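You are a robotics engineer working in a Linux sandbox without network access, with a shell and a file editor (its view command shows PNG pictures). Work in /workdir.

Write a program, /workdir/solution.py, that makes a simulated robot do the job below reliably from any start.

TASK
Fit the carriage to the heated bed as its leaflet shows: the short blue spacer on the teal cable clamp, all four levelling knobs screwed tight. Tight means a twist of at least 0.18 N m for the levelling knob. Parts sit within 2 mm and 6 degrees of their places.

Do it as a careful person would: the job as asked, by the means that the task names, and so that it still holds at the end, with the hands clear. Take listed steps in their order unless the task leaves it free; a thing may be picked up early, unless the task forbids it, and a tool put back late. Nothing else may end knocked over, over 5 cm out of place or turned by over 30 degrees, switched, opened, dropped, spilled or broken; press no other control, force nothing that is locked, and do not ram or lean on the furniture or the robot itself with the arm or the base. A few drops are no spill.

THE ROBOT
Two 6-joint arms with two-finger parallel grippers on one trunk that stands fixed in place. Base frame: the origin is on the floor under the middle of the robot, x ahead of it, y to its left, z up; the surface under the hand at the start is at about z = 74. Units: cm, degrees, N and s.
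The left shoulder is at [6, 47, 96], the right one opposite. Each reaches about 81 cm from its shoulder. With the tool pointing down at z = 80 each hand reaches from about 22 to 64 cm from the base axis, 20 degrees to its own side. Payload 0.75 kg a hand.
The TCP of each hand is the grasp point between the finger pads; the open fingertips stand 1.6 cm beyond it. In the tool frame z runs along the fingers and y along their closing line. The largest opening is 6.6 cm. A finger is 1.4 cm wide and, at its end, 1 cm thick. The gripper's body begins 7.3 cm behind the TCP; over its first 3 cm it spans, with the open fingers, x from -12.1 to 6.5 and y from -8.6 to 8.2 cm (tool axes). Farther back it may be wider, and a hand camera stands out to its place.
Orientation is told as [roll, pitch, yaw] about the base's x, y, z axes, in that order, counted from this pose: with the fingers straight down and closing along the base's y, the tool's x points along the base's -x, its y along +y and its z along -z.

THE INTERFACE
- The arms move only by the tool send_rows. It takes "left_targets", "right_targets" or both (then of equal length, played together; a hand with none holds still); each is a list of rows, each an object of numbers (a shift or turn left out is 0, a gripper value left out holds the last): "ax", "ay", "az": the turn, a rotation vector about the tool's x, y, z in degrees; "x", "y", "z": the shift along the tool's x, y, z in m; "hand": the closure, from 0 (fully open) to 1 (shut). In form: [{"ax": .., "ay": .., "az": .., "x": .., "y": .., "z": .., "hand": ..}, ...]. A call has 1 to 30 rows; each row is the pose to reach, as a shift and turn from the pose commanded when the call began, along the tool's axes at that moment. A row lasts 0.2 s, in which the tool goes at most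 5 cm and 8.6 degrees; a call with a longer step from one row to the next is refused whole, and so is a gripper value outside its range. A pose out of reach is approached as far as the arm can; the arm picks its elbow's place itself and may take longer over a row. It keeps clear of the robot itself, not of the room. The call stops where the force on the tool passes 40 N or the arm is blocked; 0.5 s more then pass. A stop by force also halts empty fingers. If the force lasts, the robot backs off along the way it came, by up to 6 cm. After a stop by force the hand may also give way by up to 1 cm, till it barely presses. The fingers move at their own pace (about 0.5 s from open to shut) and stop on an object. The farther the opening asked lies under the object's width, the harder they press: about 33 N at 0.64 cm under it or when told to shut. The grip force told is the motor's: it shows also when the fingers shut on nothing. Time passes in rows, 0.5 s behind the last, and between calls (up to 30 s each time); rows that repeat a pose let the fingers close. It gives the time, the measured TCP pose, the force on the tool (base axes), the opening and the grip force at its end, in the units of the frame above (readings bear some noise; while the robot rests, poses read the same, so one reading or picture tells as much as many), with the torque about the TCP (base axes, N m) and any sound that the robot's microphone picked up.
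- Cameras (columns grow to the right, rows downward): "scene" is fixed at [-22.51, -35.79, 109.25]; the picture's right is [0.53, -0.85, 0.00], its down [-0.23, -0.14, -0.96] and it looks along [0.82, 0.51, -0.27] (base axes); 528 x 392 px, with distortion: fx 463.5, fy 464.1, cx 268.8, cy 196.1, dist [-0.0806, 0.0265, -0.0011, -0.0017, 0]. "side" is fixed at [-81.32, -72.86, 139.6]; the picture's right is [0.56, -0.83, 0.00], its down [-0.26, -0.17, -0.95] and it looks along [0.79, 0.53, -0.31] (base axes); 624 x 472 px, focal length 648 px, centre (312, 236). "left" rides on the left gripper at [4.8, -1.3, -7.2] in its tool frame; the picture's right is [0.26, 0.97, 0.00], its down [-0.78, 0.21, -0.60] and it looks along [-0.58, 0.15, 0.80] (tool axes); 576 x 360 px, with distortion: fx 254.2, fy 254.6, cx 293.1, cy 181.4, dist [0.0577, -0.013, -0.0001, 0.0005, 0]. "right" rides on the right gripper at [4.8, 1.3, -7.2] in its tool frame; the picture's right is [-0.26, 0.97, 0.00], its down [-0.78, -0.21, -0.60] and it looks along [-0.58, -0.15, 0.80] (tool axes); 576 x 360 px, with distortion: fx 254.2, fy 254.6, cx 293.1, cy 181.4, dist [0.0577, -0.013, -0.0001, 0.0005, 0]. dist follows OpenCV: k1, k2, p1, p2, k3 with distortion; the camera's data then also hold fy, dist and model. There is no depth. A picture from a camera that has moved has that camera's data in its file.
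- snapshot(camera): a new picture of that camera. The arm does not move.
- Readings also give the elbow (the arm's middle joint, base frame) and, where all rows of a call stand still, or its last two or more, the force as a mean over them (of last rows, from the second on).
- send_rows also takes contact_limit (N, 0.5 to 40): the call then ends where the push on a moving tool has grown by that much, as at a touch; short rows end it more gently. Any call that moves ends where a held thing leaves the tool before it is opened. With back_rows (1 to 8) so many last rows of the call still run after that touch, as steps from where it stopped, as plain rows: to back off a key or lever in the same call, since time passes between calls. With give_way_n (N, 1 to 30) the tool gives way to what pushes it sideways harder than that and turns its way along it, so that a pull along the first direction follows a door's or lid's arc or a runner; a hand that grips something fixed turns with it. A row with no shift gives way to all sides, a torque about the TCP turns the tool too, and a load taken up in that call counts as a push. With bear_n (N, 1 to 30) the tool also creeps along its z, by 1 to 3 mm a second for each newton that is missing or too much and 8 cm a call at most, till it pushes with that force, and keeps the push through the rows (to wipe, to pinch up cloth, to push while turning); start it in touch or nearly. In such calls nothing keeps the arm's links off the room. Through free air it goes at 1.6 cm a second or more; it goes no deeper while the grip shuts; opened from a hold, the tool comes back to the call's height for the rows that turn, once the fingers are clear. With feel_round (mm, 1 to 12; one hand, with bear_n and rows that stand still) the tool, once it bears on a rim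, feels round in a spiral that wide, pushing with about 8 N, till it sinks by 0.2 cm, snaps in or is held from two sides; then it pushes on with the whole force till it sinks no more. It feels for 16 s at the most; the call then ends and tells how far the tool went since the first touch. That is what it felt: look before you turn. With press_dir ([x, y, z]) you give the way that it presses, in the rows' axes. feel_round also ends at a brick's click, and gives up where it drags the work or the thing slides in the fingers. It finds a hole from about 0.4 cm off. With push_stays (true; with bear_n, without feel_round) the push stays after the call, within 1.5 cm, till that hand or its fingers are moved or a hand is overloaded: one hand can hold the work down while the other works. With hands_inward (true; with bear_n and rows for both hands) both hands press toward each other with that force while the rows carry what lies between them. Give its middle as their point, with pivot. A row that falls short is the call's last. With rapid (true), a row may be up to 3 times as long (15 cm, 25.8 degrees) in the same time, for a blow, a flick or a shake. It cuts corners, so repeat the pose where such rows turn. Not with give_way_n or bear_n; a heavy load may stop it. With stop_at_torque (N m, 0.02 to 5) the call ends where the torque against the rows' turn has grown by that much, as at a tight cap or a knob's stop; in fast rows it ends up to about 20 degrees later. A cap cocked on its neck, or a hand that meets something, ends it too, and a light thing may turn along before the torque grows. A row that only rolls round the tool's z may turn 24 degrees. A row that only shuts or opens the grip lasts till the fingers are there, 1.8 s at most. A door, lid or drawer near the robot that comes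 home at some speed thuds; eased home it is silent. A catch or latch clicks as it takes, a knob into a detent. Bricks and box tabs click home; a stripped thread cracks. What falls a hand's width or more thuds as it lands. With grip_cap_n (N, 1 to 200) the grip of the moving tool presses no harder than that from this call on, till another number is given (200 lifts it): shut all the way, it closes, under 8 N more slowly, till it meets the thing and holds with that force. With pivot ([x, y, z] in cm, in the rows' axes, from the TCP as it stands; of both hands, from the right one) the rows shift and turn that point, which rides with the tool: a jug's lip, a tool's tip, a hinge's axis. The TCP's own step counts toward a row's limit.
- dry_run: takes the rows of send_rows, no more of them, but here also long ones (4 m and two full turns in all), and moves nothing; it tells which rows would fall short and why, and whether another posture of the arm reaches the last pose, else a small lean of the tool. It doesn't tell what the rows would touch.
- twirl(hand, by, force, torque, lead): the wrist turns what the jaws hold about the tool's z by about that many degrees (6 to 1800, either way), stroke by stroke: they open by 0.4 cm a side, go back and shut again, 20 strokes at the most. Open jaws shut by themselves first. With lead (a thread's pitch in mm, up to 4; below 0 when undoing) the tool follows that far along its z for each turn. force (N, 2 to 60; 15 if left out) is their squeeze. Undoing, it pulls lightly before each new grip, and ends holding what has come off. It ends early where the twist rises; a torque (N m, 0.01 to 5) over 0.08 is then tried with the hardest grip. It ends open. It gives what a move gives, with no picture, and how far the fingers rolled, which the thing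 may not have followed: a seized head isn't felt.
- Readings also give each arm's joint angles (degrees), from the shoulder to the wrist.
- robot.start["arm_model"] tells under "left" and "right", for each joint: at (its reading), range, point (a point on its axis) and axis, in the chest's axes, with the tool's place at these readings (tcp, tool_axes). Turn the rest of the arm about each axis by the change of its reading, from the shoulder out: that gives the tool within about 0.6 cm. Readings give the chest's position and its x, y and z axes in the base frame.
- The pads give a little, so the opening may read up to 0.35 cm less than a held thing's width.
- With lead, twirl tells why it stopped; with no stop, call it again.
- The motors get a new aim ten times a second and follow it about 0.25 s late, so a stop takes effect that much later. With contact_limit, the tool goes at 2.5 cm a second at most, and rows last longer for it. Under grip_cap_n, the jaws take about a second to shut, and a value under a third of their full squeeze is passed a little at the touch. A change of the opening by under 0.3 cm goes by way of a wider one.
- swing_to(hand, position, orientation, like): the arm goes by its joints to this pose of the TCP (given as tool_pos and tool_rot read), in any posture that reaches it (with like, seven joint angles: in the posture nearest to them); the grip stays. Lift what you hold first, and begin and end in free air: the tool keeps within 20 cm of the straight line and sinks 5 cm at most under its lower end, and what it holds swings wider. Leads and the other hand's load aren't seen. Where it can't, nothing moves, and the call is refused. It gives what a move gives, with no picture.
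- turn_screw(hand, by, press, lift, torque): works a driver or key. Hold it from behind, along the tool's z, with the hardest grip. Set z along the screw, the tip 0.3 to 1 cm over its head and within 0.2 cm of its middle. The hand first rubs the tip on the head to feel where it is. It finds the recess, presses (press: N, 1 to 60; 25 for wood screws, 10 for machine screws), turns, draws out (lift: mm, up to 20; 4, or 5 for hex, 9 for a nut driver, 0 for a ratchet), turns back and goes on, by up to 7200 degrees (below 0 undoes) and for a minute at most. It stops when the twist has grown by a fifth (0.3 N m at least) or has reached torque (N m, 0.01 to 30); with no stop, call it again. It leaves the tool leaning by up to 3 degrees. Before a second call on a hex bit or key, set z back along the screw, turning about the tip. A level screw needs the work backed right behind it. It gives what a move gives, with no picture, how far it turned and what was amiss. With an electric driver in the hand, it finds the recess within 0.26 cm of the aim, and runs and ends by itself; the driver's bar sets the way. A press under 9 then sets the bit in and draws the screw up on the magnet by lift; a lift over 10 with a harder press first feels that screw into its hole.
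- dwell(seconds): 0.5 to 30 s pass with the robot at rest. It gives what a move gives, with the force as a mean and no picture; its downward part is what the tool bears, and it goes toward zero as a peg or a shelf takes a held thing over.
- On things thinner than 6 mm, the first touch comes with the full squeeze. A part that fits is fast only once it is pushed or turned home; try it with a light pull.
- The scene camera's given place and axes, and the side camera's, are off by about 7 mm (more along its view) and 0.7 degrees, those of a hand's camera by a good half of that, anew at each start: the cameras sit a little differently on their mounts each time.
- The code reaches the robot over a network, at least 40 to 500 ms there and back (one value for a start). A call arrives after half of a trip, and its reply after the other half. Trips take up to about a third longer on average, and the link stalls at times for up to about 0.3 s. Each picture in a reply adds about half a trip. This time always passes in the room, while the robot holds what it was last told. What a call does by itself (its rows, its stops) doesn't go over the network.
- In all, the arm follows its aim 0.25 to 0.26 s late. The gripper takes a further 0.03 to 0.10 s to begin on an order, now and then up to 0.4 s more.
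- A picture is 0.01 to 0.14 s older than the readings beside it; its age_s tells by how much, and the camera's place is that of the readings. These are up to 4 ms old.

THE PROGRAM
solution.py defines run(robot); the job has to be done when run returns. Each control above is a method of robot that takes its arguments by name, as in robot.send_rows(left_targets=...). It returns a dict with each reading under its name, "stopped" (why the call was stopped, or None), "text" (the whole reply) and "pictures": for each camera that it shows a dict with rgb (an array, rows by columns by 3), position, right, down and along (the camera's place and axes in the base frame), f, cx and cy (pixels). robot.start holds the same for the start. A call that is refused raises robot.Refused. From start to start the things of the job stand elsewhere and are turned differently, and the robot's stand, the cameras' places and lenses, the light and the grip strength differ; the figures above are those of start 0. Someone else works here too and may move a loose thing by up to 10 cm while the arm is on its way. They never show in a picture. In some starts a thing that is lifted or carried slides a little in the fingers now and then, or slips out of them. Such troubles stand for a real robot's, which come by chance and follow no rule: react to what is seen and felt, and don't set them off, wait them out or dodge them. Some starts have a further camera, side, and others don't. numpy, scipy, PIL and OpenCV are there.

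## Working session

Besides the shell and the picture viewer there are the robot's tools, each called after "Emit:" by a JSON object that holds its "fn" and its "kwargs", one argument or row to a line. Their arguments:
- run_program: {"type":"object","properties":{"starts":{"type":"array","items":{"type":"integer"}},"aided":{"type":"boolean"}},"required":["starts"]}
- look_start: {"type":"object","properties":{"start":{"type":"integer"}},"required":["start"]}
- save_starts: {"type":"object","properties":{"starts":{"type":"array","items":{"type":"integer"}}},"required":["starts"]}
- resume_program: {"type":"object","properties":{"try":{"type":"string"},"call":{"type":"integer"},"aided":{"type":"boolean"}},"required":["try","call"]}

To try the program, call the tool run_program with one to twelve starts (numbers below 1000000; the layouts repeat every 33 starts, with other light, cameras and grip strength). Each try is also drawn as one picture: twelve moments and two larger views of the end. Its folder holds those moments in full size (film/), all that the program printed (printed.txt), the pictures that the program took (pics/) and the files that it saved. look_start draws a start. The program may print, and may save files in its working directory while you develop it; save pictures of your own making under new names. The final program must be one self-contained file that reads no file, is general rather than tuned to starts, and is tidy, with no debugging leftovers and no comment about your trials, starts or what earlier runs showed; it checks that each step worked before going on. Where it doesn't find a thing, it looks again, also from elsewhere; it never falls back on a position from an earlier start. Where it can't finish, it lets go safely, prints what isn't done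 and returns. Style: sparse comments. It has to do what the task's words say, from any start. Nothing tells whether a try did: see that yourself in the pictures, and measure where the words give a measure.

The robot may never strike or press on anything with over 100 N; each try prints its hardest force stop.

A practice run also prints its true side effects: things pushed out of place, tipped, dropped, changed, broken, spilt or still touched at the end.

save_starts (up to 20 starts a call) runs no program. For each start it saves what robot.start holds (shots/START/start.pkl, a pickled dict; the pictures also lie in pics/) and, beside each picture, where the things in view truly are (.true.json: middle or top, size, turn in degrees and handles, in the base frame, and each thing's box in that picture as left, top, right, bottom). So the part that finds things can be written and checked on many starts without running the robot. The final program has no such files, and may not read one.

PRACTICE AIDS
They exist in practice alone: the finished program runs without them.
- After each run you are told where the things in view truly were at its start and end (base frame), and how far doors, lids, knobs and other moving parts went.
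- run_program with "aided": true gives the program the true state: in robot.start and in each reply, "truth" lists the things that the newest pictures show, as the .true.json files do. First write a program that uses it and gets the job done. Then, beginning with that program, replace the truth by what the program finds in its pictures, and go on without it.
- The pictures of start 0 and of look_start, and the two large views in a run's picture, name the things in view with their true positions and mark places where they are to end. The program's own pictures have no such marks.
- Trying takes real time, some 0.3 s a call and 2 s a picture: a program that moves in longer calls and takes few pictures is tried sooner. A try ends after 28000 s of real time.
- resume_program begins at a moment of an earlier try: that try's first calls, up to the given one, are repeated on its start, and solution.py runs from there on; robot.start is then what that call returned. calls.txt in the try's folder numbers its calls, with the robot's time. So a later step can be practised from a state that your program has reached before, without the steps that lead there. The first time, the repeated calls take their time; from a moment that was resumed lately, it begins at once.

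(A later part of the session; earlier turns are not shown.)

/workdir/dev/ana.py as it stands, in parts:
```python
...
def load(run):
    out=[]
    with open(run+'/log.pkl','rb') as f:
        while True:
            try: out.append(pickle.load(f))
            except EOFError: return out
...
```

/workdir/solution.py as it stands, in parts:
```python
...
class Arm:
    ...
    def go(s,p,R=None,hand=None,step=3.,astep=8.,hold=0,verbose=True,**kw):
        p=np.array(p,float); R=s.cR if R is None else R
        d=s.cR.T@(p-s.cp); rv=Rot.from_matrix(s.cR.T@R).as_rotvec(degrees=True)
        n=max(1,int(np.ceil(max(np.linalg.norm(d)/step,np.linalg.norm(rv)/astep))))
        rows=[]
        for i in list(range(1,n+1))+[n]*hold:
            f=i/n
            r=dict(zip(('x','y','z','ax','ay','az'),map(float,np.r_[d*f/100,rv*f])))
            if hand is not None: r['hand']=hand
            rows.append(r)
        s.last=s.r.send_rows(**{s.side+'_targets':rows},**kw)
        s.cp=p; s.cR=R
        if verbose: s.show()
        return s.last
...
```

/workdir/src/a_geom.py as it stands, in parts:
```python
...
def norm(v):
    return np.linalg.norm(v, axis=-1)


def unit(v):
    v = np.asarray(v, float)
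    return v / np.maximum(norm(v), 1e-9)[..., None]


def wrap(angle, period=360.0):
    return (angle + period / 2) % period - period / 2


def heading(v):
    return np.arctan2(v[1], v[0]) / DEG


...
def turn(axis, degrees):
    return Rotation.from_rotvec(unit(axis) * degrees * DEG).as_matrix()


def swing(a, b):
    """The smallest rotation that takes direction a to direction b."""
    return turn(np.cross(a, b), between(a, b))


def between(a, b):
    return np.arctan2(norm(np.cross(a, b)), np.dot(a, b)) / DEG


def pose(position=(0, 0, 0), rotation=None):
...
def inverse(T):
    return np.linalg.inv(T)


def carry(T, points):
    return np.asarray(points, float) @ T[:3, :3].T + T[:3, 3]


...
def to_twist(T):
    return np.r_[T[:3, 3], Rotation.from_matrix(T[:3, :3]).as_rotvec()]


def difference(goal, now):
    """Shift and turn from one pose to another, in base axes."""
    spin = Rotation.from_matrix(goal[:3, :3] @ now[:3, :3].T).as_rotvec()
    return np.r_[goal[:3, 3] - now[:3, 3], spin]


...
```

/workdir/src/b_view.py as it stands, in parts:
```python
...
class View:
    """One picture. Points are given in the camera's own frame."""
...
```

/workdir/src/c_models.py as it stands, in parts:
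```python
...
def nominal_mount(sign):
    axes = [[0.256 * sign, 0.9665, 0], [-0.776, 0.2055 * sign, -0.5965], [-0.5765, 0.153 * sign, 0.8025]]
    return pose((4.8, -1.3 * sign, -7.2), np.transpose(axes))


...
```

View /workdir/start0/pics/000_scene.png

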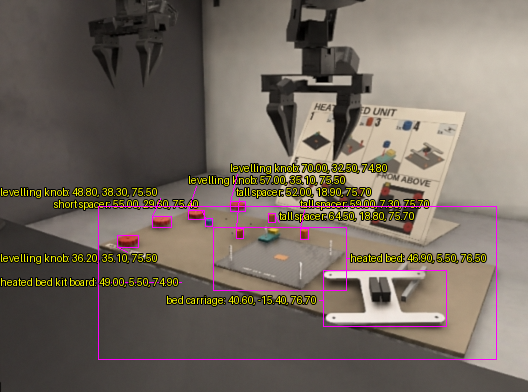

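View /workdir/start0/pics/000_right.png

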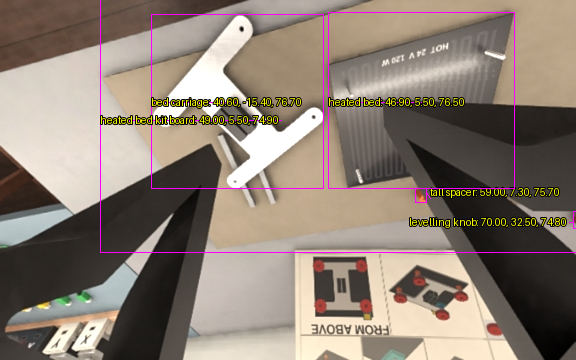

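View /workdir/start0/pics/000_left.png

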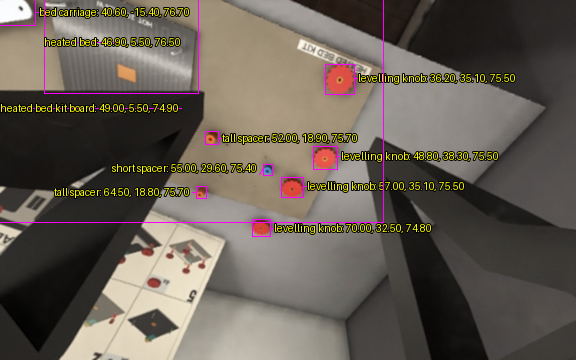

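```bash
cd /workdir; cat runs/005_start0/printed.txt | cut -c1-200; python3 - <<'E'
import pickle
s=pickle.load(open('shots/0/start.pkl','rb'))
print(s.keys()); print(s['arm_model']['left']); print(s['text'][:1500])
E
```

```text
arr t6.3 cmd [0. 0. 0.] got [0.24 0.   0.54] [-0.3, -0.2, 0.0] [2.1, -1.5, 3.0] [43.3, 47.5, 0.0, 56.7, 0.1, 75.4, 43.3]
hold t8.8 cmd [0. 0. 0.] got [0.21 0.01 0.33] [-0.3, -0.2, 0.0] [1.2, -0.9, 3.4] [43.4, 47.6, 0.0, 56.9, 0.1, 75.2, 43.3]
dwell l t 13.2 cmd [46.  9. 84.] [0. 0. 0.] got [46.16  9.   84.18] [-0.2, -0.1, 0.0] F [-0.2, 0.3, 2.0] T [0.11, 0.16, -0.01] gap 6.6 0.1  
x t14.2 cmd [0.1 0.  0. ] got [0.15 0.01 0.16] [-0.1, -0.1, 0.0] [-5.6, 5.3, 1.0] [43.4, 47.7, 0.0, 57.0, 0.1, 75.1, 43.3]
x t15.9 cmd [0.2 0.  0. ] got [0.21 0.01 0.09] [-0.1, -0.1, 0.0] [-11.0, 9.3, 0.3] [43.4, 48.0, 0.0, 56.8, 0.1, 75.2, 43.3]
x t17.6 cmd [0.3 0.  0. ] got [ 0.29 -0.07  0.1 ] [-0.1, -0.1, 0.0] [-10.9, 9.9, 0.2] [43.4, 48.2, 0.0, 56.3, 0.1, 75.5, 43.3]
x t19.2 cmd [0.5 0.  0. ] got [ 0.45 -0.06  0.13] [-0.1, -0.1, 0.1] [-11.3, 9.9, -0.2] [43.2, 48.5, 0.0, 55.7, 0.1, 75.8, 43.3]
x t20.9 cmd [0.7 0.  0. ] got [ 0.66 -0.07  0.18] [-0.1, -0.1, 0.1] [-10.8, 9.5, -0.1] [43.1, 48.8, 0.0, 55.0, 0.1, 76.1, 43.1]
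x t22.6 cmd [1. 0. 0.] got [ 0.88 -0.14  0.06] [-0.1, -0.1, 0.1] [-11.9, 10.4, -0.7] [43.0, 49.5, 0.0, 53.8, 0.1, 76.6, 43.0]
x t24.2 cmd [0.9 0.  0. ] got [ 0.92 -0.13  0.07] [-0.1, -0.1, 0.1] [-8.6, 8.1, 0.9] [43.0, 49.6, 0.0, 53.7, 0.1, 76.6, 43.0]
x t25.9 cmd [0.8 0.  0. ] got [ 0.93 -0.12  0.06] [-0.1, -0.1, 0.1] [2.9, -2.8, 1.7] [43.0, 49.6, 0.0, 53.7, 0.1, 76.6, 43.0]
x t27.5 cmd [0.7 0.  0. ] got [ 0.85 -0.05 -0.08] [0.1, 0.1, 0.1] [4.4, -3.6, 2.9] [43.0, 49.6, 0.0, 54.0, 0.1, 76.6, 43.0]
x t29.2 cmd [0.5 0.  0. ] got [ 0.67  0.08 -0.42] [0.3, 0.4, 0.0] [6.7, -5.8, 1.6] [43.0, 49.6, 0.0, 54.6, 0.1, 76.3, 43.0]
x t30.8 cmd [0.3 0.  0. ] got [ 0.43  0.19 -0.81] [0.6, 0.7, 0.0] [8.3, -7.4, -0.1] [43.1, 49.6, 0.0, 55.4, 0.1, 76.0, 43.0]
x t32.4 cmd [0. 0. 0.] got [ 0.08  0.27 -1.23] [0.9, 1.0, 0.0] [9.7, -8.8, -0.7] [43.2, 49.5, 0.0, 56.4, 0.1, 75.5, 43.2]
y t34.1 cmd [0.  0.1 0. ] got [ 0.02  0.29 -1.32] [1.0, 1.1, 0.0] [8.9, -8.5, -0.8] [43.3, 49.5, 0.0, 56.6, 0.0, 75.5, 43.2]
y t35.8 cmd [0.  0.2 0. ] got [-0.15  0.46 -1.66] [1.2, 1.3, 0.0] [10.6, -10.1, -2.0] [43.3, 49.4, 0.0, 57.4, 0.0, 75.0, 43.2]
y t37.4 cmd [0.  0.3 0. ] got [-0.21  0.5  -1.76] [1.3, 1.4, 0.0] [11.3, -10.1, -2.0] [43.3, 49.4, 0.0, 57.7, 0.0, 74.9, 43.2]
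y t39.0 cmd [0.  0.5 0. ] got [-0.29  0.67 -1.87] [1.4, 1.5, 0.1] [11.6, -11.2, -2.5] [43.2, 49.1, 0.0, 58.4, 0.0, 74.5, 43.2]
y t40.7 cmd [0.  0.7 0. ] got [-0.33  0.9  -1.8 ] [1.3, 1.4, 0.1] [12.3, -11.8, -2.5] [43.1, 48.7, 0.0, 59.2, 0.0, 74.2, 43.1]
y t42.3 cmd [0. 1. 0.] got [-0.31  1.17 -1.79] [1.4, 1.5, 0.1] [12.7, -12.5, -2.4] [42.9, 48.2, 0.0, 59.9, 0.0, 73.9, 42.9]
y t44.0 cmd [0.  0.9 0. ] got [-0.29  1.17 -1.77] [1.3, 1.4, 0.1] [5.0, -3.8, -2.4] [42.9, 48.2, 0.0, 59.9, 0.0, 73.8, 42.9]
y t45.6 cmd [0.  0.8 0. ] got [-0.26  1.15 -1.67] [1.3, 1.4, 0.1] [-1.7, 0.8, -3.2] [42.8, 48.2, 0.0, 59.9, 0.0, 73.8, 42.9]
y t47.3 cmd [0.  0.7 0. ] got [-0.2   1.08 -1.58] [1.1, 1.2, 0.1] [-3.6, 2.5, -3.7] [42.9, 48.1, 0.0, 59.7, 0.0, 73.8, 42.9]
y t48.9 cmd [0.  0.5 0. ] got [-0.12  0.84 -1.22] [0.9, 0.9, 0.0] [-3.9, 4.0, -2.9] [43.0, 48.1, 0.0, 59.1, 0.0, 74.1, 42.9]
y t50.5 cmd [0.  0.3 0. ] got [-0.08  0.65 -1.02] [0.7, 0.7, 0.0] [-5.8, 6.1, -3.2] [43.1, 48.1, 0.0, 58.7, 0.0, 74.2, 43.0]
y t52.2 cmd [0. 0. 0.] got [ 0.08  0.19 -0.37] [0.3, 0.3, 0.0] [-8.5, 8.1, -0.1] [43.3, 48.1, 0.0, 57.4, 0.0, 74.9, 43.3]
z t53.9 cmd [0.  0.  0.1] got [ 0.08  0.16 -0.32] [0.2, 0.3, 0.0] [-7.8, 8.0, -1.5] [43.4, 48.1, 0.0, 57.2, 0.0, 75.1, 43.3]
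z t55.5 cmd [0.  0.  0.2] got [ 0.04  0.16 -0.25] [0.3, 0.3, 0.0] [-7.4, 6.2, -1.4] [43.4, 48.1, 0.0, 57.1, 0.0, 75.3, 43.3]
z t57.1 cmd [0.  0.  0.3] got [ 0.    0.18 -0.22] [0.4, 0.4, 0.0] [-6.3, 6.6, -0.4] [43.4, 48.1, 0.0, 57.0, 0.0, 75.4, 43.3]
z t58.7 cmd [0.  0.  0.5] got [-0.01  0.16 -0.2 ] [0.4, 0.5, 0.0] [-3.4, 4.2, -1.4] [43.4, 48.1, 0.0, 57.0, 0.0, 75.6, 43.3]
z t60.4 cmd [0.  0.  0.7] got [-0.08  0.24 -0.16] [0.6, 0.6, 0.0] [-5.6, 5.6, -2.4] [43.4, 48.1, 0.0, 56.9, 0.0, 75.9, 43.3]
z t62.0 cmd [0. 0. 1.] got [-0.06  0.19  0.  ] [0.7, 0.7, 0.0] [-6.2, 6.0, -2.8] [43.4, 48.1, 0.0, 56.6, 0.0, 76.3, 43.3]
z t63.6 cmd [0.  0.  0.9] got [-0.04  0.17  0.05] [0.6, 0.6, 0.0] [-5.0, 4.7, -2.3] [43.4, 48.1, 0.0, 56.5, 0.0, 76.3, 43.3]
z t65.2 cmd [0.  0.  0.8] got [0.   0.14 0.11] [0.5, 0.6, 0.0] [-7.3, 7.1, -2.0] [43.4, 48.1, 0.0, 56.4, 0.0, 76.3, 43.3]
z t66.9 cmd [0.  0.  0.7] got [0.02 0.12 0.14] [0.5, 0.5, 0.0] [0.2, -0.7, -0.4] [43.4, 48.1, 0.0, 56.3, 0.0, 76.4, 43.3]
z t68.5 cmd [0.  0.  0.5] got [0.05 0.09 0.17] [0.4, 0.4, 0.0] [2.7, -1.2, 1.8] [43.4, 48.1, 0.0, 56.3, 0.0, 76.2, 43.3]
z t70.2 cmd [0.  0.  0.3] got [0.1  0.04 0.15] [0.2, 0.3, 0.0] [5.7, -5.1, 1.7] [43.4, 48.1, 0.0, 56.3, 0.0, 75.9, 43.3]
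z t71.8 cmd [0. 0. 0.] got [ 0.16 -0.01  0.07] [0.1, 0.1, 0.0] [4.2, -3.5, 1.6] [43.4, 48.1, 0.0, 56.5, 0.0, 75.5, 43.3]
dict_keys(['stopped', 'text', 't', 'left_tool_pos', 'left_tool_rot', 'left_contact_force', 'left_wrist_torque', 'left_finger_gap', 'left_gripper_force', 'left_joint angles', 'left_elbow', 'right_tool_pos', 'right_tool_rot', 'right_contact_force', 'right_wrist_torque', 'right_finger_gap', 'right_gripper_force', 'right_joint angles', 'right_elbow', 'chest position', 'chest axes', 'pictures', 'arm_model'])
{'at': [33.51, -3.85, 0.0, 91.75, 0.11, 92.65, 33.44], 'range': [[-175.0, 175.0], [-104.0, 70.0], [0.0, 0.0], [2.0, 178.0], [-175.0, 175.0], [-105.0, 126.0], [-175.0, 175.0]], 'point': [[6.0, 47.0, -4.81], [6.0, 47.0, 0.0], [6.0, 47.0, 0.0], [9.27, 44.83, 30.33], [25.94, 33.8, 31.07], [34.27, 28.28, 31.44], [34.17, 28.32, 20.96]], 'axis': [[0.0, 0.0, -1.0], [0.5521, 0.8338, 0.0], [0.0, 0.0, 0.0], [0.5521, 0.8338, 0.0], [-0.8332, 0.5518, -0.0368], [0.5522, 0.8337, -0.0018], [0.009, -0.0037, 1.0]], 'slides': [False, False, False, False, False, False, False], 'tcp': [34.1, 28.35, 11.46], 'tool_axes': [[-1.0, 0.0006, 0.0082], [0.0006, 1.0, 0.0037], [-0.0082, 0.0037, -1.0]]}
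t: 0.0
left_tool_pos: [34.08, 28.36, 107.47]
left_tool_rot: [0.2, 0.5, 0.0]
left_contact_force: [0.6, -0.1, -0.1]
left_wrist_torque: [0.01, -0.01, -0.01]
left_finger_gap: 6.6
left_gripper_force: 0.1
left_joint angles: [33.5, -3.9, 0.0, 91.7, 0.1, 92.7, 33.4]
left_elbow: [9.2, 44.91, 126.53]
right_tool_pos: [34.84, -6.23, 98.75]
right_tool_rot: [-0.6, 0.5, 0.2]
right_contact_force: [-0.3, -0.1, -0.8]
right_wrist_torque: [0.03, 0.03, 0.01]
right_finger_gap: 6.61
right_gripper_force: 0.0
right_joint angles: [54.7, 30.1, 0.0, 60.4, 0.1, 90.3, 54.5]
right_elbow: [17.82, -30.48, 118.92]
chest position: [0.01, 0.02, 95.99]
chest axes: [[1.0, 0.0004, 0.0], [-0.0004, 1.0, 0.0], [0.0, 0.0, 1.0]]
```

```bash
cd /workdir; ls tmp; cat tmp/fing.py | head -70; cat tmp/bed.py | head -80
```

```text
a.py
b.py
bed.py
bedfit.pkl
c.py
c2.py
fing.py
m.png
m_scene0.png
m_scene1.png
m_scene2.png
poses.pkl
z.png
z.py
import sys; sys.path.insert(0,'dev')
from ana import *
from scipy.optimize import least_squares
from scipy.sparse import lil_matrix
def samp(img,uv):
    sh=uv.shape[:-1]; u=uv.reshape(-1,2).astype(np.float32); n=len(u); pad=(-n)%1000
    u=np.r_[u,np.zeros((pad,2),np.float32)].reshape(-1,1000,2)
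    o=cv2.remap(img,u,None,cv2.INTER_LINEAR,borderMode=cv2.BORDER_REPLICATE)
    return o.reshape((-1,)+img.shape[2:])[:n].reshape(sh+img.shape[2:])
def model(q,g):
    w,zt,y0,a,b,c,d=q
    P=[];Q=[];O=[]
    for s in (-1,1):
        y=s*(g/2+y0)
        for x in np.linspace(-.7,.7,6)*w: P.append([x,y,zt]); Q.append([1,0,0]); O.append([0,-s,.3])
        for L in np.linspace(.2,3.0,12):
            P.append([-w-a*L,y+s*d*L,zt-L]); Q.append([-a,s*d,-1]); O.append([-1,-s,0])
            P.append([w+b*L,y+s*c*L,zt-L]); Q.append([b,s*c,-1]); O.append([1,0,1])
    return np.array(P),np.array(Q),np.array(O)
def nominal(c):
    s=1 if c=='left' else -1
    R=np.array([[.256*s,.9665,0],[-.776,.2055*s,-.5965],[-.5765,.153*s,.8025]]).T
    u,_,v=np.linalg.svd(R); T=np.eye(4); T[:3,:3]=u@v; T[:3,3]=[4.8,-1.3*s,-7.2]; return T
def normals(p,T,P,Q,O):
    uv=proj(p,T,P); t=proj(p,T,P+.01*Q)-uv; t/=np.linalg.norm(t,axis=1)[:,None]; n=np.c_[t[:,1],-t[:,0]]
    n*=np.sign(((proj(p,T,P+.01*O)-uv)*n).sum(1))[:,None]; return uv,n
def trace(G,uv,n,W):
    t=np.arange(-W-1,W+1.01,.25)
    pr=samp(G,uv[:,None]+t[None,:,None]*n[:,None]); g=pr[:,8:]-pr[:,:-8]; tt=t[4:-4]
    g=cv2.GaussianBlur(g,(7,1),1.5)
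    k=np.clip(g.argmax(1),1,g.shape[1]-2); i=np.arange(len(k)); a,b,c=g[i,k-1],g[i,k],g[i,k+1]
    off=tt[k]+.25*np.clip(.5*(a-c)/np.minimum(a-2*b+c,-1e-6),-1,1)
    return uv+off[:,None]*n, b>10
if __name__=='__main__':
    p=shots('runs/004_start0')[0]['pic']
    obs=[(6.58,[(204.3,91.3),(203,118),(375.5,136.3),(364.8,158)],[(120,91.3),(139.5,230),(460,178),(378.5,230)]),(1.61,[(273,109.5),None,(316,121.5),(307.5,146)],[(145,130),(236,230),(440,196),(311,230)])]
    def f(x):
        w,a,b,c=x[:4]; T=bump(nominal('left'),np.r_[x[4:7],0,0,0]); r=[]
        for g,cs,es in obs:
            for k,(s,e) in enumerate([(-1,1),(-1,-1),(1,1),(1,-1)]):
                P=np.array([e*w,s*g/2,1.6]); u=proj(p,T,P)
                if cs[k]: r+=list(u-cs[k])
                t=proj(p,T,P+2*np.array([b,s*c,-1] if e>0 else [-a,0,-1]))-u; t/=np.linalg.norm(t); d=es[k]-u; r.append(d[0]*t[1]-d[1]*t[0])
        return r
    s=least_squares(f,[.55,.2,.2,.4,0,0,0]); print(s.x.round(3).tolist(),s.fun.round(1))
    w,a,b,c=s.x[:4]; q=np.array([w,1.6,0,a,b,c,0])
    pics=[]
    for st in range(33):
        d=pickle.load(open(f'shots/{st}/start.pkl','rb'))
        for c in ('left','right'): pics.append([d['pictures'][c],c,d[c+'_finger_gap']])
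    X=np.zeros((len(pics),6)); Gs=[]
    for i,(p,c,g) in enumerate(pics):
        G=cv2.GaussianBlur(p['rgb'].astype(np.float32).mean(2),(0,0),.7); Gs.append(G)
        P,Q,O=model(q,g); T=nominal(c); uv,n=normals(p,T,P,Q,O)
        gr=np.stack(np.meshgrid(*[np.arange(-1.2,1.21,.1)]*3),-1).reshape(-1,3)
        U=proj(p,T,P[None]-gr[:,None]); sc=np.clip(samp(G,U+2.5*n)-samp(G,U-2.5*n),-10,30).mean(1); X[i,:3]=gr[sc.argmax()]
    for it,W in enumerate((5,3,2)):
        M=[]
        for i,(p,c,g) in enumerate(pics):
            uv,n=normals(p,bump(nominal(c),X[i]),*model(q,g)); m,ok=trace(Gs[i],uv,n,W); M.append((m,n,ok))
        def f(x):
            q=x[:7]; XX=x[7:].reshape(-1,6); r=[]
            for i,(p,c,g) in enumerate(pics):
                m,n,ok=M[i]; r.append(((proj(p,bump(nominal(c),XX[i]),model(q,g)[0])-m)*n).sum(1)*ok); r.append(XX[i]*np.r_[[.3/.4]*3,[.3/.006]*3])
            return np.concatenate(r)
        S=lil_matrix((66*66,7+66*6)); S[:,:7]=1
        for i in range(66): S[i*66:(i+1)*66,7+6*i:13+6*i]=1
        s=least_squares(f,np.r_[q,X.ravel()],jac_sparsity=S,loss='cauchy',f_scale=.5,x_scale='jac',max_nfev=25); q=s.x[:7]; X=s.x[7:].reshape(-1,6)
        print(q.round(3).tolist(),np.median(np.abs(s.fun)))
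    print('mean',X[::2].mean(0),X[1::2].mean(0),'std',X.std(0)*[1,1,1,57,57,57],np.abs(X).max(0)*[1,1,1,57,57,57]); print(X[:2]*[1,1,1,57,57,57])
import sys; sys.path.insert(0,'dev'); sys.path.insert(0,'tmp')
from ana import *
from fing import samp, normals
from scipy.optimize import least_squares
from scipy.sparse import lil_matrix
def rect(x0,x1,y0,y1,z,n,kind):
    P=[];Q=[];O=[];K=[]
    for f in (np.arange(n)+.5)/n*.84+.08:
        for p,q,o in (([x0,y0+f*(y1-y0),z],[0,1,0],[-1,0,0]),([x1,y0+f*(y1-y0),z],[0,1,0],[1,0,0]),([x0+f*(x1-x0),y0,z],[1,0,0],[0,-1,0]),([x0+f*(x1-x0),y1,z],[1,0,0],[0,1,0])):
            P.append(p);Q.append(q);O.append(o);K.append(kind)
    return [np.array(a,float) for a in (P,Q,O,K)]
def model(q):
    parts=[rect(-q[14],q[14],-9,9,0,30,0),rect(*q[0:4],0.02,6,1),rect(*q[4:9],8,2),rect(*q[9:14],6,3)]
    P,Q,O,K=[np.concatenate(a) for a in zip(*parts)]
    return P,Q,O,K
def member(c,K):
    s=c.sum(-1)+30; r,g,b=[c[...,i]/s for i in range(3)]
    K=K[:,None]
    return np.where(K==0,np.clip((0.075-(r-b))/0.04,0,1),np.where(K==1,np.clip((r-b-.08)/.08,0,1),np.where(K==2,np.clip((g-r-.04)/.06,0,1),np.clip((g-b-.14)/.08,0,1))))
def trace(I,uv,n,K,W):
    t=np.arange(-W-3,W+3.01,.5); tg=np.c_[n[:,1],-n[:,0]]
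    pr=sum(samp(I,uv[:,None]+t[None,:,None]*n[:,None]+s*tg[:,None]) for s in (-1,0,1))/3
    m=member(pr,K); d=np.linalg.norm(pr[:,7:-5]-pr[:,5:-7],axis=2); tt=t[6:-6]
    gate=np.where(K[:,None]<2,np.clip(m[:,:-12]-m[:,12:],0,1),m[:,:-12]*(pr[:,:-12].sum(-1)*0+1))
    sc=d*gate
    k=np.clip(sc.argmax(1),1,d.shape[1]-2); i=np.arange(len(k)); a,b,c=d[i,k-1],d[i,k],d[i,k+1]
    off=tt[k]+.5*np.clip(.5*(a-c)/np.minimum(a-2*b+c,-1e-6),-1,1)
    return uv+off[:,None]*n,(sc[i,k]>5)&(b>=a)&(b>=c)
def fmask(c):
    m=np.zeros((360,576),np.uint8)
    ps={'left':[[(0,91),(204,91),(203,118),(64,360),(0,360)],[(576,230),(376,136),(365,158),(402,360),(576,360)]],'right':[[(0,240),(212,143),(222,165),(180,360),(0,360)],[(576,105),(384,99),(384,125),(520,360),(576,360)]]}[c]
    for p in ps: cv2.fillPoly(m,[np.int32(p)],1)
    m=cv2.dilate(m,np.ones((11,11),np.uint8)); m[:4]=m[-4:]=1; m[:,:4]=m[:,-4:]=1
    return m.astype(np.float32)
B=np.array([46.5,5.5,75.1])
S=shots('runs/004_start0'); S=S[:17]+S[24:31]
q=np.array([-.9,.9,-1.2,1.2,4.5,9.8,6,8.4,.6,8.1,9.8,6.2,8.2,1.4,9])
X=np.zeros((len(S),6)); Ts=[]
for s in S:
    T=camT(s['pic']); T[:3,3]-=B; s['T0']=T.copy(); s['I']=s['pic']['rgb'].astype(np.float32); s['M']=fmask(s['cam'])
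    if s['cam']=='left':
        tcp=np.array(s['read']['left_tool_pos'])-B; r=Rot.from_rotvec([0,0,np.radians(-4.5)]).as_matrix(); T[:3,3]=tcp+r@(T[:3,3]-tcp); T[:3,:3]=r@T[:3,:3]
    Ts.append(T)
def measure(i,W):
    s=S[i]; P,Q,O,K=model(q); T=bump(Ts[i],X[i]); uv,n=normals(s['pic'],T,P,Q,O); m,ok=trace(s['I'],uv,n,K,W)
    ok&=(samp(s['M'],m)<.5)&(samp(s['M'],uv)<.5)&(((P-T[:3,3])@T[:3,2])>.55*np.linalg.norm(P-T[:3,3],axis=1))
    ok&=~((K==0)&(P[:,0]>4)&(P[:,1]>5))
    ok&=~((K==2)&(P[:,0]>7.8))
    ok&=~((K==0)&(((T[:3,3]-P)*O).sum(1)>0))
    return m,n,ok
for i,s in enumerate(S):
    for W in (16,12,8,5,3):
        m,n,ok=measure(i,W); P=model(q)[0]
        f=lambda x: np.r_[((proj(s['pic'],bump(Ts[i],x),P)-m)*n).sum(1)*ok,x*np.r_[[W/3]*3,[W*8]*3]]
        X[i]=least_squares(f,X[i],loss='cauchy',f_scale=W/3).x
N=len(model(q)[0])
for W in (4,3,2,2):
    M=[measure(i,W) for i in range(len(S))]
    def f(x):
        P=model(x[:15])[0]; XX=x[15:].reshape(-1,6)
        return np.concatenate([np.r_[((proj(s['pic'],bump(Ts[i],XX[i]),P)-M[i][0])*M[i][1]).sum(1)*M[i][2],XX[i]*np.r_[[.1]*3,[2]*3]] for i,s in enumerate(S)])
    J=lil_matrix((len(S)*(N+6),15+6*len(S))); J[:,:15]=1
    for i in range(len(S)): J[i*(N+6):(i+1)*(N+6),15+6*i:21+6*i]=1
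    r=least_squares(f,np.r_[q,X.ravel()],jac_sparsity=J,loss='cauchy',f_scale=.5,x_scale='jac',max_nfev=30); q=r.x[:15]; X=r.x[15:].reshape(-1,6)
    print(q.round(2).tolist(),np.median(np.abs(r.fun[r.fun!=0])))
ims=[]
for i,s in enumerate(S):
    T=bump(Ts[i],X[i]); s['T']=T; c=s['cam']
    print(c[0],s['read'][c+'_tool_pos'],s['read'][c+'_tool_rot'],'dp',T[:3,3]-s['T0'][:3,3],'dr',Rot.from_matrix(T[:3,:3]@s['T0'][:3,:3].T).as_rotvec(degrees=True),M[i][2].sum())
    im=cv2.resize(s['pic']['rgb'][:,:,::-1],None,fx=2,fy=2,interpolation=cv2.INTER_CUBIC)
    for u,ok in zip(proj(s['pic'],T,model(q)[0]),M[i][2]):
        if abs(u).max()<2000: cv2.circle(im,tuple(np.int32(u*2+1)),1,(0,255,0) if ok else (0,0,255),-1)
    for a in (-6,6):
        for b in (-7.2,7.2):
            u=proj(s['pic'],T,[[a,b,0],[a,b,3.05]]); 
            if abs(u).max()<2000: cv2.line(im,*[tuple(np.int32(v*2+1)) for v in u],(255,0,255),1)
    ims.append(im[:480,200:1000])
pickle.dump([{k:s[k] for k in ('pic','T','T0','read','cam')} for s in S],open('tmp/bedfit.pkl','wb'))
mont([ims[k] for k in (1,4,9,11,18,20)],'tmp/m.png',2)
```

```bash
cd /workdir; cat > src/d_arm.py <<'E'


# ---------------------------------------------------------------- the arms

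FULL_GAP = 6.6
JOINTS = [0, 1, 3, 4, 5, 6]
JOINT_TOLERANCE = np.array([0.025, 0.03, 0.04, 0.05, 0.05, 0.15])


class Trouble(Exception):
    """A step did not go as intended."""


class Chain:
    """Kinematics of one arm; joint angles are in degrees."""

    def __init__(self, start, side):
        model = start["arm_model"][side]
        chest = np.array(start["chest position"])
        self.home = np.array(model["at"])[JOINTS]
        self.low, self.high = np.array(model["range"])[JOINTS].T
        self.points = np.array(model["point"])[JOINTS] + chest
        self.axes = unit(np.array(model["axis"])[JOINTS])
        self.skews = [np.cross(np.eye(3), a) for a in self.axes]
        self.tool = pose(model["tcp"] + chest, np.transpose(model["tool_axes"]))
        self.shoulder = self.points[1]

    def links(self, q):
        frames = [np.eye(4)]
        for K, point, angle in zip(self.skews, self.points, (q - self.home) * DEG):
            step = np.eye(4)
            step[:3, :3] += np.sin(angle) * K + (1 - np.cos(angle)) * K @ K
            step[:3, 3] = point - step[:3, :3] @ point
            frames.append(frames[-1] @ step)
        return frames[1:]

    def forward(self, q):
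        return self.links(q)[-1] @ self.tool

    def jacobian(self, q):
        frames = self.links(q)
        tcp = (frames[-1] @ self.tool)[:3, 3]
        axes = np.array([F[:3, :3] @ a for F, a in zip(frames, self.axes)])
        points = np.array([carry(F, p) for F, p in zip(frames, self.points)])
        return np.r_[np.cross(axes, tcp - points).T, axes.T] * DEG

    def solve(self, T, q):
        """Joint angles for a pose, starting from q; None where there are none."""
        q = np.array(q, float)
        for _ in range(40):
            error = difference(T, self.forward(q))
            if np.abs(error).max() < 1e-5:
                q[5] = wrap(q[5])
                return q
            step = np.linalg.lstsq(self.jacobian(q), error, rcond=None)[0]
            q += step * min(1, 30 / np.abs(step[:5]).max())
            q[2] = np.clip(q[2], 3, 175)
        return None

    def posture(self, T):
        """Elbow-up joint angles for a pose; None where it is out of reach."""
        bearing = heading(T[:3, 3] - 20 * T[:3, 2] - self.shoulder)
        q = self.solve(T, [-bearing, 25, 70, 0, 80, 0])
        if q is None or q[2] < 20 or (q[:5] < self.low[:5] + 4).any() or (q[:5] > self.high[:5] - 4).any():
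            return None
        return q


class Slack:
    """How far each joint's command has to lead it: a sag, plus friction either way."""

    def __init__(self):
        self.terms = np.array([[0, 0.2], [-0.9, 0.9], [0.25, 0.35], [0, 0.15], [-0.15, 0.22], [0, 0.2]])
        self.doubt = np.array([np.diag([s, 0.6 * s]) ** 2 for s in (0.15, 0.6, 0.3, 0.15, 0.2, 0.2)])

    def lead(self, way):
        return self.terms[:, 0] + way * self.terms[:, 1]

    def drift(self, amount):
        self.doubt += np.diag([1, 0.1]) * np.square(amount * np.ones(6))[:, None, None]

    def learn(self, way, lead, moved):
        error = lead - self.lead(way)
        for j in np.flatnonzero((way != 0) & ((way * moved > 0.06) | (way * error > 0))):
            h = np.array([1, way[j]])
            gain = self.doubt[j] @ h / (h @ self.doubt[j] @ h + 0.03 ** 2)
            self.terms[j] += gain * error[j]
            self.doubt[j] -= np.outer(gain, h @ self.doubt[j])
        self.terms[:, 1] = np.clip(self.terms[:, 1], 0.03, 2.0)


def told_pose(reply, side):
    spin = Rotation.from_euler("xyz", reply[side + "_tool_rot"], degrees=True).as_matrix()
    return pose(reply[side + "_tool_pos"], spin @ TOOL_DOWN)


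class Arm:
    """One arm. Goals are true poses: joint errors and slack are made up for here."""

    def __init__(self, robot, side):
        self.robot, self.side = robot, side
        self.chain = Chain(robot.start, side)
        self.slack = Slack()
        self.errors = np.zeros(6)
        self.mount = nominal_mount(1 if side == "left" else -1)
        self.q = self.chain.home
        self.read(robot.start)
        self.aim = told_pose(robot.start, side)
        self.aimed = self.q
        self.told_mount = inverse(self.aim) @ View(robot.start["pictures"][side]).told

    def read(self, reply):
        self.reply = reply
        self.gap = reply[self.side + "_finger_gap"]
        self.q = self.joints(told_pose(reply, self.side), np.array(reply[self.side + "_joint angles"])[JOINTS])

    def joints(self, told, near):
        q = self.chain.solve(told, near)
        return near if q is None else q

    @property
    def tool(self):
        return self.chain.forward(self.q + self.errors)

    def path(self, start, goal, step):
        """Joint angles along a straight line; the wrist rolls evenly."""
        end = self.chain.posture(goal)
        if end is None:
            raise Trouble(f"a pose is out of the {self.side} arm's reach")
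        first = self.chain.forward(start)
        lean = between(first[:3, 2], goal[:3, 2])
        count = max(norm(goal[:3, 3] - first[:3, 3]), norm(difference(goal, first)[3:]) * 20,
                    abs(end[5] - start[5]) * 0.35, lean * 0.5) / step
        points, q = [], start
        for share in np.linspace(0, 1, int(count) + 2)[1:-1]:
            axis = first[:3, 2] + share * (goal[:3, 2] - first[:3, 2])
            now = self.chain.forward(q)[:3, :3]
            place = first[:3, 3] + share * (goal[:3, 3] - first[:3, 3])
            q = self.joints(pose(place, swing(now[:, 2], axis) @ now), q).copy()
            q[5] = start[5] + share * (end[5] - start[5])
            points.append(q)
        return points + [end]

    def move(self, *goals, step=3.0, gap=None, rest=1, free=True, **options):
        """Passes through the goals; `free` says that nothing is touched on the way."""
        points = [self.q + self.errors]
        for goal in goals:
            points += self.path(points[-1], goal, step)
        before, held, way, aims = self.q, self.q, np.zeros(6), []
        for q in np.array(points[1:]) - self.errors:
            moving = np.abs(q - held) > JOINT_TOLERANCE
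            way, held = np.where(moving, np.sign(q - held), way), np.where(moving, q, held)
            aims.append(held + self.slack.lead(way))
        self.send(aims + aims[-1:] * rest, gap, **options)
        travel = np.abs(self.q - before)
        self.slack.drift(0.03 + np.minimum(0.01 * travel[1:3].sum(), 0.3) * np.array([0.2, 1, 0.5, 0.3, 0.3, 0.2]))
        if free:
            self.slack.learn(way, self.aimed - self.q, self.q - before)

    def send(self, aims, gap=None, **options):
        """Commands a run of joint angles as rows."""
        poses, q, T = [], self.aimed, self.aim
        for aim in aims:
            error = difference(self.chain.forward(aim), T)
            count = int(max(norm(error[:3]) / 4.6, norm(error[3:]) / DEG / 8)) + 1
            poses += [(p, self.chain.forward(p)) for p in np.linspace(q, aim, count + 1)[1:]]
            q, T = poses[-1]
        grip = {} if gap is None else {"hand": float(np.clip(1 - gap / FULL_GAP, 0, 1))}
        while poses:
            batch, poses = poses[:20], poses[20:]
            twists = [to_twist(inverse(self.aim) @ T) * np.repeat([0.01, 1 / DEG], 3) for _, T in batch]
            rows = [dict(zip(("x", "y", "z", "ax", "ay", "az"), map(float, t)), **grip) for t in twists]
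            self.read(self.robot.send_rows(**{self.side + "_targets": rows}, **options))
            self.aimed, self.aim = batch[-1]
            if self.reply["stopped"]:
                self.take_up()
                raise Trouble(f"the {self.side} arm was stopped: {self.reply['stopped']}")

    def take_up(self):
        """Guesses the commanded pose after the robot has changed it by itself."""
        self.aimed = self.q + self.slack.lead(0)
        self.aim = self.chain.forward(self.aimed)
        self.slack.drift(0.5)

    def miss(self, goal):
        error = difference(goal, self.tool)
        return norm(error[:3]) + 6 * norm(error[3:])

    def settle(self, goal, within=0.07, tries=6):
        for _ in range(tries):
            if self.miss(goal) < within:
                break
            self.move(goal, rest=2)
        return self.miss(goal)

    def fingers(self, gap, **options):
        self.send([self.aimed] * 3, gap, **options)
        return self.gap
E
cat > dev/build.py <<'E'
import sys,glob,os
os.chdir('/workdir')
text=''.join(open(f).read() for f in sorted(glob.glob('src/*.py')))
open('dev/sol.py','w').write(text)
for f in sys.argv[1:]:
    text+='\n\n'+open(f).read()
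open('solution.py','w').write(text)
compile(text,'solution.py','exec'); print(len(text.split('\n')),'lines')
E
cat > dev/log.py <<'E'
import pickle, time
np.set_printoptions(suppress=True,precision=2,linewidth=200)
class Log:
    def __init__(s,robot):
        s.r=robot; s.start=robot.start; s.Refused=robot.Refused; s.f=open('log.pkl','wb'); s.n=0; s.put('start',{},robot.start)
    def put(s,n,kw,r):
        pickle.dump((n,kw,r),s.f); s.f.flush()
    def __getattr__(s,n):
        def f(**kw):
            r=getattr(s.r,n)(**kw); s.put(n,kw,r); s.n+=1; return r
        return f
def extra(r): return [x for x in r['text'].split('\n') if not x.startswith(('left_','right_','chest','t:'))]
def rpy(T): return Rotation.from_matrix(T[:3,:3]@TOOL_DOWN).as_euler('xyz',degrees=True)
def show(a,tag='',goal=None):
    r=a.reply
    d='' if goal is None else 'err %s'%(difference(a.tool,goal)*[1,1,1,57.3,57.3,57.3]).round(2)
    print(a.robot.n,tag,a.side[0],'t%.0f'%r['t'],a.tool[:3,3].round(2),rpy(a.tool).round(1),d,'lead',(a.aimed-a.q).round(2),'F',r[a.side+'_contact_force'],'T',r[a.side+'_wrist_torque'],'gap',a.gap,r[a.side+'_gripper_force'],r['stopped'] or '',extra(r) or '')
def down(p,yaw=0): return pose(p,turn(UP,yaw)@TOOL_DOWN)
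E
cat > dev/exp1.py <<'E'
def run(robot):
    robot=Log(robot)
    L=Arm(robot,'left'); R=Arm(robot,'right')
    print(robot.dry_run(left_targets=[{'z':0.01}]))
    print(robot.dry_run(left_targets=[{'z':0.01},{'x':-0.6}]))
    for A,pts in ((R,[(33,-25,100),(45,-15,88),(45,-15,84),(52,-2,86),(52,-2,83),(35,-28,100)]),(L,[(46,20,92),(46,20,86),(52.5,12.7,86),(52.5,12.7,83),(36,30,88),(45,22,82)])):
        for p in pts:
            g=down(p); A.move(g); show(A,'move',g)
            for k in range(4):
                if A.miss(g)<0.07: break
                A.move(g,rest=2); show(A,'  fix',g)
        print(A.slack.terms.T)
    r=robot.swing_to(hand='left',position=[45,22,82],orientation=[0,0,0]); L.read(r); show(L,'swing')
    r=robot.swing_to(hand='left',position=[45,22,86],orientation=[0,0,0]); L.read(r); show(L,'swing')
    r=robot.swing_to(hand='left',position=[45,22,80],orientation=[0,0,0]); L.read(r); show(L,'swing')
    def raw(tag,rows,**kw):
        L.read(robot.send_rows(left_targets=rows,**kw)); show(L,tag)
    raw('shut',[{'hand':1}]*3)
    raw('bear',[{}]*15,bear_n=5)
    raw('hold',[{}]*5)
    raw('up2',[{'z':-.02}]*4)
    raw('up2',[{'z':-.02}]*4)
    raw('dn2',[{'z':.02}]*4)
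    raw('limit',[{'z':.003*k} for k in range(1,15)],contact_limit=8)
    raw('hold',[{}]*5)
    raw('up4',[{'z':-.04}]*4)
    raw('dn2',[{'z':.02}]*4)
    for k in range(8): raw('dn.5',[{'z':.005}]*3)
    raw('up4',[{'z':-.04}]*4)
    raw('up4',[{'z':-.04}]*4)
    L.read(robot.twirl(hand='left',by=360,lead=0.7)); show(L,'twirl')
E
python3 dev/build.py dev/log.py dev/exp1.py
```

```text
639 lines
```

Emit:
{"fn": "run_program", "kwargs": {
  "starts": [0]
}}

```text
start 0: the program crashed; ended at 24 s after 16 calls; force stops 0; side effects: none; picture: runs/006_start0/film.png
truly, at the start (base frame, cm): tall spacer middle [64.5, 18.8, 75.7], turned 18.0 degrees; tall spacer middle [59.0, 7.3, 75.7], turned 90.0 degrees; tall spacer middle [52.0, 18.9, 75.7], turned 91.0 degrees; short spacer middle [55.0, 29.6, 75.4], turned -34.0 degrees; bed carriage middle [40.6, -15.4, 76.7], turned 117.0 degrees; levelling knob middle [48.8, 38.3, 75.5], turned 53.0 degrees; levelling knob middle [57.0, 35.1, 75.5], turned -138.0 degrees; levelling knob middle [70.0, 32.5, 74.8], turned -86.0 degrees; levelling knob middle [36.2, 35.1, 75.5], turned -125.0 degrees; heated bed middle [46.9, 5.5, 76.5], turned -90.0 degrees; heated bed kit board middle [49.0, 5.5, 74.9], turned -90.0 degrees
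truly, at the end (base frame, cm): tall spacer middle [64.5, 18.8, 75.7], turned 18.0 degrees; tall spacer middle [59.0, 7.3, 75.7], turned 90.0 degrees; tall spacer middle [52.0, 18.9, 75.7], turned 91.0 degrees; short spacer middle [55.0, 29.6, 75.4], turned -34.0 degrees; bed carriage middle [40.6, -15.4, 76.7], turned 117.0 degrees; levelling knob middle [48.8, 38.3, 75.5], turned 53.0 degrees; levelling knob middle [57.0, 35.1, 75.5], turned -138.0 degrees; levelling knob middle [70.0, 32.5, 74.8], turned -86.0 degrees; levelling knob middle [36.2, 35.1, 75.5], turned -125.0 degrees; heated bed kit board middle [49.0, 5.5, 74.9], turned -90.0 degrees; heated bed middle [46.9, 5.5, 76.5], turned -90.0 degrees; heated bed leaflet middle [82.8, 3.5, 87.3], turned -102.0 degrees
 [ 45.2  -14.81  88.28] [ 0.3 -0.5  0.1] err [ 0.2   0.19  0.28  0.3  -0.5   0.1 ] lead [ 0.19 -1.46 -0.22 -0.41 -0.2   0.12] F [-0.8, -1.8, -4.6] T [0.12, -0.09, -0.01] gap 6.61 0.0  ["right joints allow a turn about the tool's z of: [130.0, -210.0]"]
11   fix r t16 [ 44.84 -15.1   87.84] [-0.2  0.2  0.1] err [-0.16 -0.1  -0.16 -0.2   0.2   0.1 ] lead [-0.12  0.89  0.13 -0.37  0.11  0.15] F [2.1, 1.2, 2.1] T [-0.03, 0.0, 0.02] gap 6.61 0.1  ["right joints allow a turn about the tool's z of: [130.0, -210.0]"]
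12 move r t18 [ 44.93 -15.04  84.01] [-0.3  0.2  0.1] err [-0.07 -0.04  0.01 -0.3   0.2   0.1 ] lead [-0.17  0.81  0.38 -0.33 -0.64  0.07] F [2.3, 2.0, 3.2] T [-0.11, 0.21, -0.01] gap 6.61 0.1  ["right joints allow a turn about the tool's z of: [130.0, -210.0]"]
13   fix r t20 [ 45.08 -15.05  83.94] [ 0.1 -0.2 -0. ] err [ 0.08 -0.05 -0.06  0.1  -0.2   0.  ] lead [-0.07 -1.46  0.16 -0.32 -0.19  0.18] F [9.4, 8.2, -2.4] T [-0.18, 0.15, 0.01] gap 6.61 0.2  ["right joints allow a turn about the tool's z of: [130.0, -210.0]"]
14   fix r t21 [ 44.89 -15.    83.87] [-0.1  0.1  0. ] err [-0.11 -0.   -0.13 -0.1   0.1   0.  ] lead [ 0.12  0.78 -0.68 -0.31  0.34 -0.03] F [-7.9, -8.0, 0.2] T [0.14, -0.08, -0.02] gap 6.61 0.1  ["right joints allow a turn about the tool's z of: [130.0, -210.0]"]
15   fix r t23 [ 45.03 -15.02  84.15] [-0.  -0.1 -0.1] err [ 0.03 -0.02  0.15 -0.   -0.1  -0.1 ] lead [-0.11 -1.32 -0.62 -0.31  0.23  0.1 ] F [6.0, 5.1, -2.5] T [-0.12, 0.17, -0.04] gap 6.61 0.0  ["right joints allow a turn about the tool's z of: [130.0, -210.0]"]
16   fix r t24 [ 45.17 -14.97  84.09] [ 0.2 -0.3  0. ] err [ 0.17  0.03  0.09  0.2  -0.3   0.  ] lead [ 0.08  0.87 -0.11 -0.28 -0.15  0.3 ] F [-3.4, -1.6, 2.3] T [-0.09, 0.22, -0.01] gap 6.61 0.1  ["right joints allow a turn about the tool's z of: [130.0, -210.0]"]
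Traceback (most recent call last):
  File "solution.py", line 615, in run
    g=down(p); A.move(g); show(A,'move',g)
               ~~~~~~^^^
  File "solution.py", line 535, in move
    points += self.path(points[-1], goal, step)
              ~~~~~~~~~^^^^^^^^^^^^^^^^^^^^^^^^
  File "solution.py", line 516, in path
    raise Trouble(f"a pose is out of the {self.side} arm's reach")
<run_path>.Trouble: a pose is out of the right arm's reach
```

```bash
cd /workdir; cut -c1-330 runs/006_start0/printed.txt | head -24; python3 - <<'E'
import pickle
f=open('runs/006_start0/log.pkl','rb')
for i in range(3): x=pickle.load(f)
print(x)
E
```

```text
{'stopped': None, 'text': 'every row is in reach', 'every row is in reach': '', 'pictures': {}}
{'stopped': None, 'text': 'left hand would fall short: row 2 (row 2: the arm is stretched; short by 39.7 cm and 0.0 degrees; no clear posture reaches the last pose from here)', 'left hand would fall short': 'row 2 (row 2: the arm is stretched; short by 39.7 cm and 0.0 degrees; no clear posture reaches the last pose from here)', 
3 move r t4 [ 32.96 -25.15 100.37] [ 0.8 -0.8 -0.1] err [-0.04 -0.15  0.37  0.8  -0.8  -0.09] lead [ 0.02 -0.71  0.03 -0.26  0.23 -0.05] F [6.6, 6.4, 3.1] T [-0.2, 0.14, -0.02] gap 6.61 0.0  ["right joints allow a turn about the tool's z of: [130.0, -210.0]"]
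4   fix r t5 [ 32.81 -25.13 100.05] [ 0.2 -0.1  0.1] err [-0.19 -0.13  0.05  0.2  -0.1   0.1 ] lead [ 0.34  1.16 -0.98 -0.35  0.61  0.1 ] F [-6.2, -6.5, -3.5] T [0.13, -0.19, 0.0] gap 6.61 0.1  ["right joints allow a turn about the tool's z of: [130.0, -210.0]"]
5   fix r t6 [ 32.96 -25.   100.04] [ 0.2 -0.   0.1] err [-0.04 -0.    0.04  0.2   0.    0.1 ] lead [ 0.2   1.31 -1.08 -0.48  0.68  0.15] F [-6.8, -5.2, -5.4] T [0.18, -0.14, -0.01] gap 6.61 0.1  ["right joints allow a turn about the tool's z of: [130.0, -210.0]"]
6   fix r t8 [ 32.99 -24.98 100.03] [0.1 0.  0.1] err [-0.01  0.02  0.03  0.1   0.    0.1 ] lead [ 0.35  1.31 -1.04 -0.5   0.67  0.4 ] F [-5.3, -4.6, -2.6] T [0.14, -0.09, 0.03] gap 6.61 0.0  ["right joints allow a turn about the tool's z of: [130.0, -210.0]"]
7 move r t10 [ 44.89 -14.86  87.77] [-0.2  0.4  0.2] err [-0.11  0.14 -0.23 -0.2   0.4   0.2 ] lead [ 0.18  0.83 -0.68 -0.56  0.33  0.33] F [-9.9, -7.9, -1.6] T [0.2, -0.16, 0.0] gap 6.61 0.2  ["right joints allow a turn about the tool's z of: [130.0, -210.0]"]
8   fix r t12 [ 44.91 -15.02  87.73] [-0.5  0.4  0.2] err [-0.09 -0.02 -0.27 -0.5   0.4   0.2 ] lead [-0.2  -1.46  0.55 -0.41 -0.17  0.11] F [8.4, 8.3, -1.5] T [0.18, -0.14, -0.06] gap 6.61 0.0  ["right joints allow a turn about the tool's z of: [130.0, -210.0]"]
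9   fix r t14 [ 44.92 -15.1   87.89] [ 0.1  0.5 -0.3] err [-0.08 -0.1  -0.11  0.1   0.5  -0.3 ] lead [-0.   -1.5   0.39 -0.48 -0.29  0.08] F [9.1, 7.9, -0.3] T [-0.15, 0.15, 0.0] gap 6.61 0.1  ["right joints allow a turn about the tool's z of: [130.0, -210.0]"]
10   fix r t15 [ 45.2  -14.81  88.28] [ 0.3 -0.5  0.1] err [ 0.2   0.19  0.28  0.3  -0.5   0.1 ] lead [ 0.19 -1.46 -0.22 -0.41 -0.2   0.12] F [-0.8, -1.8, -4.6] T [0.12, -0.09, -0.01] gap 6.61 0.0  ["right joints allow a turn about the tool's z of: [130.0, -210.0]"]
11   fix r t16 [ 44.84 -15.1   87.84] [-0.2  0.2  0.1] err [-0.16 -0.1  -0.16 -0.2   0.2   0.1 ] lead [-0.12  0.89  0.13 -0.37  0.11  0.15] F [2.1, 1.2, 2.1] T [-0.03, 0.0, 0.02] gap 6.61 0.1  ["right joints allow a turn about the tool's z of: [130.0, -210.0]"]
12 move r t18 [ 44.93 -15.04  84.01] [-0.3  0.2  0.1] err [-0.07 -0.04  0.01 -0.3   0.2   0.1 ] lead [-0.17  0.81  0.38 -0.33 -0.64  0.07] F [2.3, 2.0, 3.2] T [-0.11, 0.21, -0.01] gap 6.61 0.1  ["right joints allow a turn about the tool's z of: [130.0, -210.0]"]
13   fix r t20 [ 45.08 -15.05  83.94] [ 0.1 -0.2 -0. ] err [ 0.08 -0.05 -0.06  0.1  -0.2   0.  ] lead [-0.07 -1.46  0.16 -0.32 -0.19  0.18] F [9.4, 8.2, -2.4] T [-0.18, 0.15, 0.01] gap 6.61 0.2  ["right joints allow a turn about the tool's z of: [130.0, -210.0]"]
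14   fix r t21 [ 44.89 -15.    83.87] [-0.1  0.1  0. ] err [-0.11 -0.   -0.13 -0.1   0.1   0.  ] lead [ 0.12  0.78 -0.68 -0.31  0.34 -0.03] F [-7.9, -8.0, 0.2] T [0.14, -0.08, -0.02] gap 6.61 0.1  ["right joints allow a turn about the tool's z of: [130.0, -210.0]"]
15   fix r t23 [ 45.03 -15.02  84.15] [-0.  -0.1 -0.1] err [ 0.03 -0.02  0.15 -0.   -0.1  -0.1 ] lead [-0.11 -1.32 -0.62 -0.31  0.23  0.1 ] F [6.0, 5.1, -2.5] T [-0.12, 0.17, -0.04] gap 6.61 0.0  ["right joints allow a turn about the tool's z of: [130.0, -210.0]"]
16   fix r t24 [ 45.17 -14.97  84.09] [ 0.2 -0.3  0. ] err [ 0.17  0.03  0.09  0.2  -0.3   0.  ] lead [ 0.08  0.87 -0.11 -0.28 -0.15  0.3 ] F [-3.4, -1.6, 2.3] T [-0.09, 0.22, -0.01] gap 6.61 0.1  ["right joints allow a turn about the tool's z of: [130.0, -210.0]"]
Traceback (most recent call last):
  File "solution.py", line 615, in run
    g=down(p); A.move(g); show(A,'move',g)
               ~~~~~~^^^
('dry_run', {'left_targets': [{'z': 0.01}, {'x': -0.6}]}, {'stopped': None, 'text': 'left hand would fall short: row 2 (row 2: the arm is stretched; short by 39.7 cm and 0.0 degrees; no clear posture reaches the last pose from here)', 'left hand would fall short': 'row 2 (row 2: the arm is stretched; short by 39.7 cm and 0.0 degrees; no clear posture reaches the last pose from here)', 'pictures': {}})
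```

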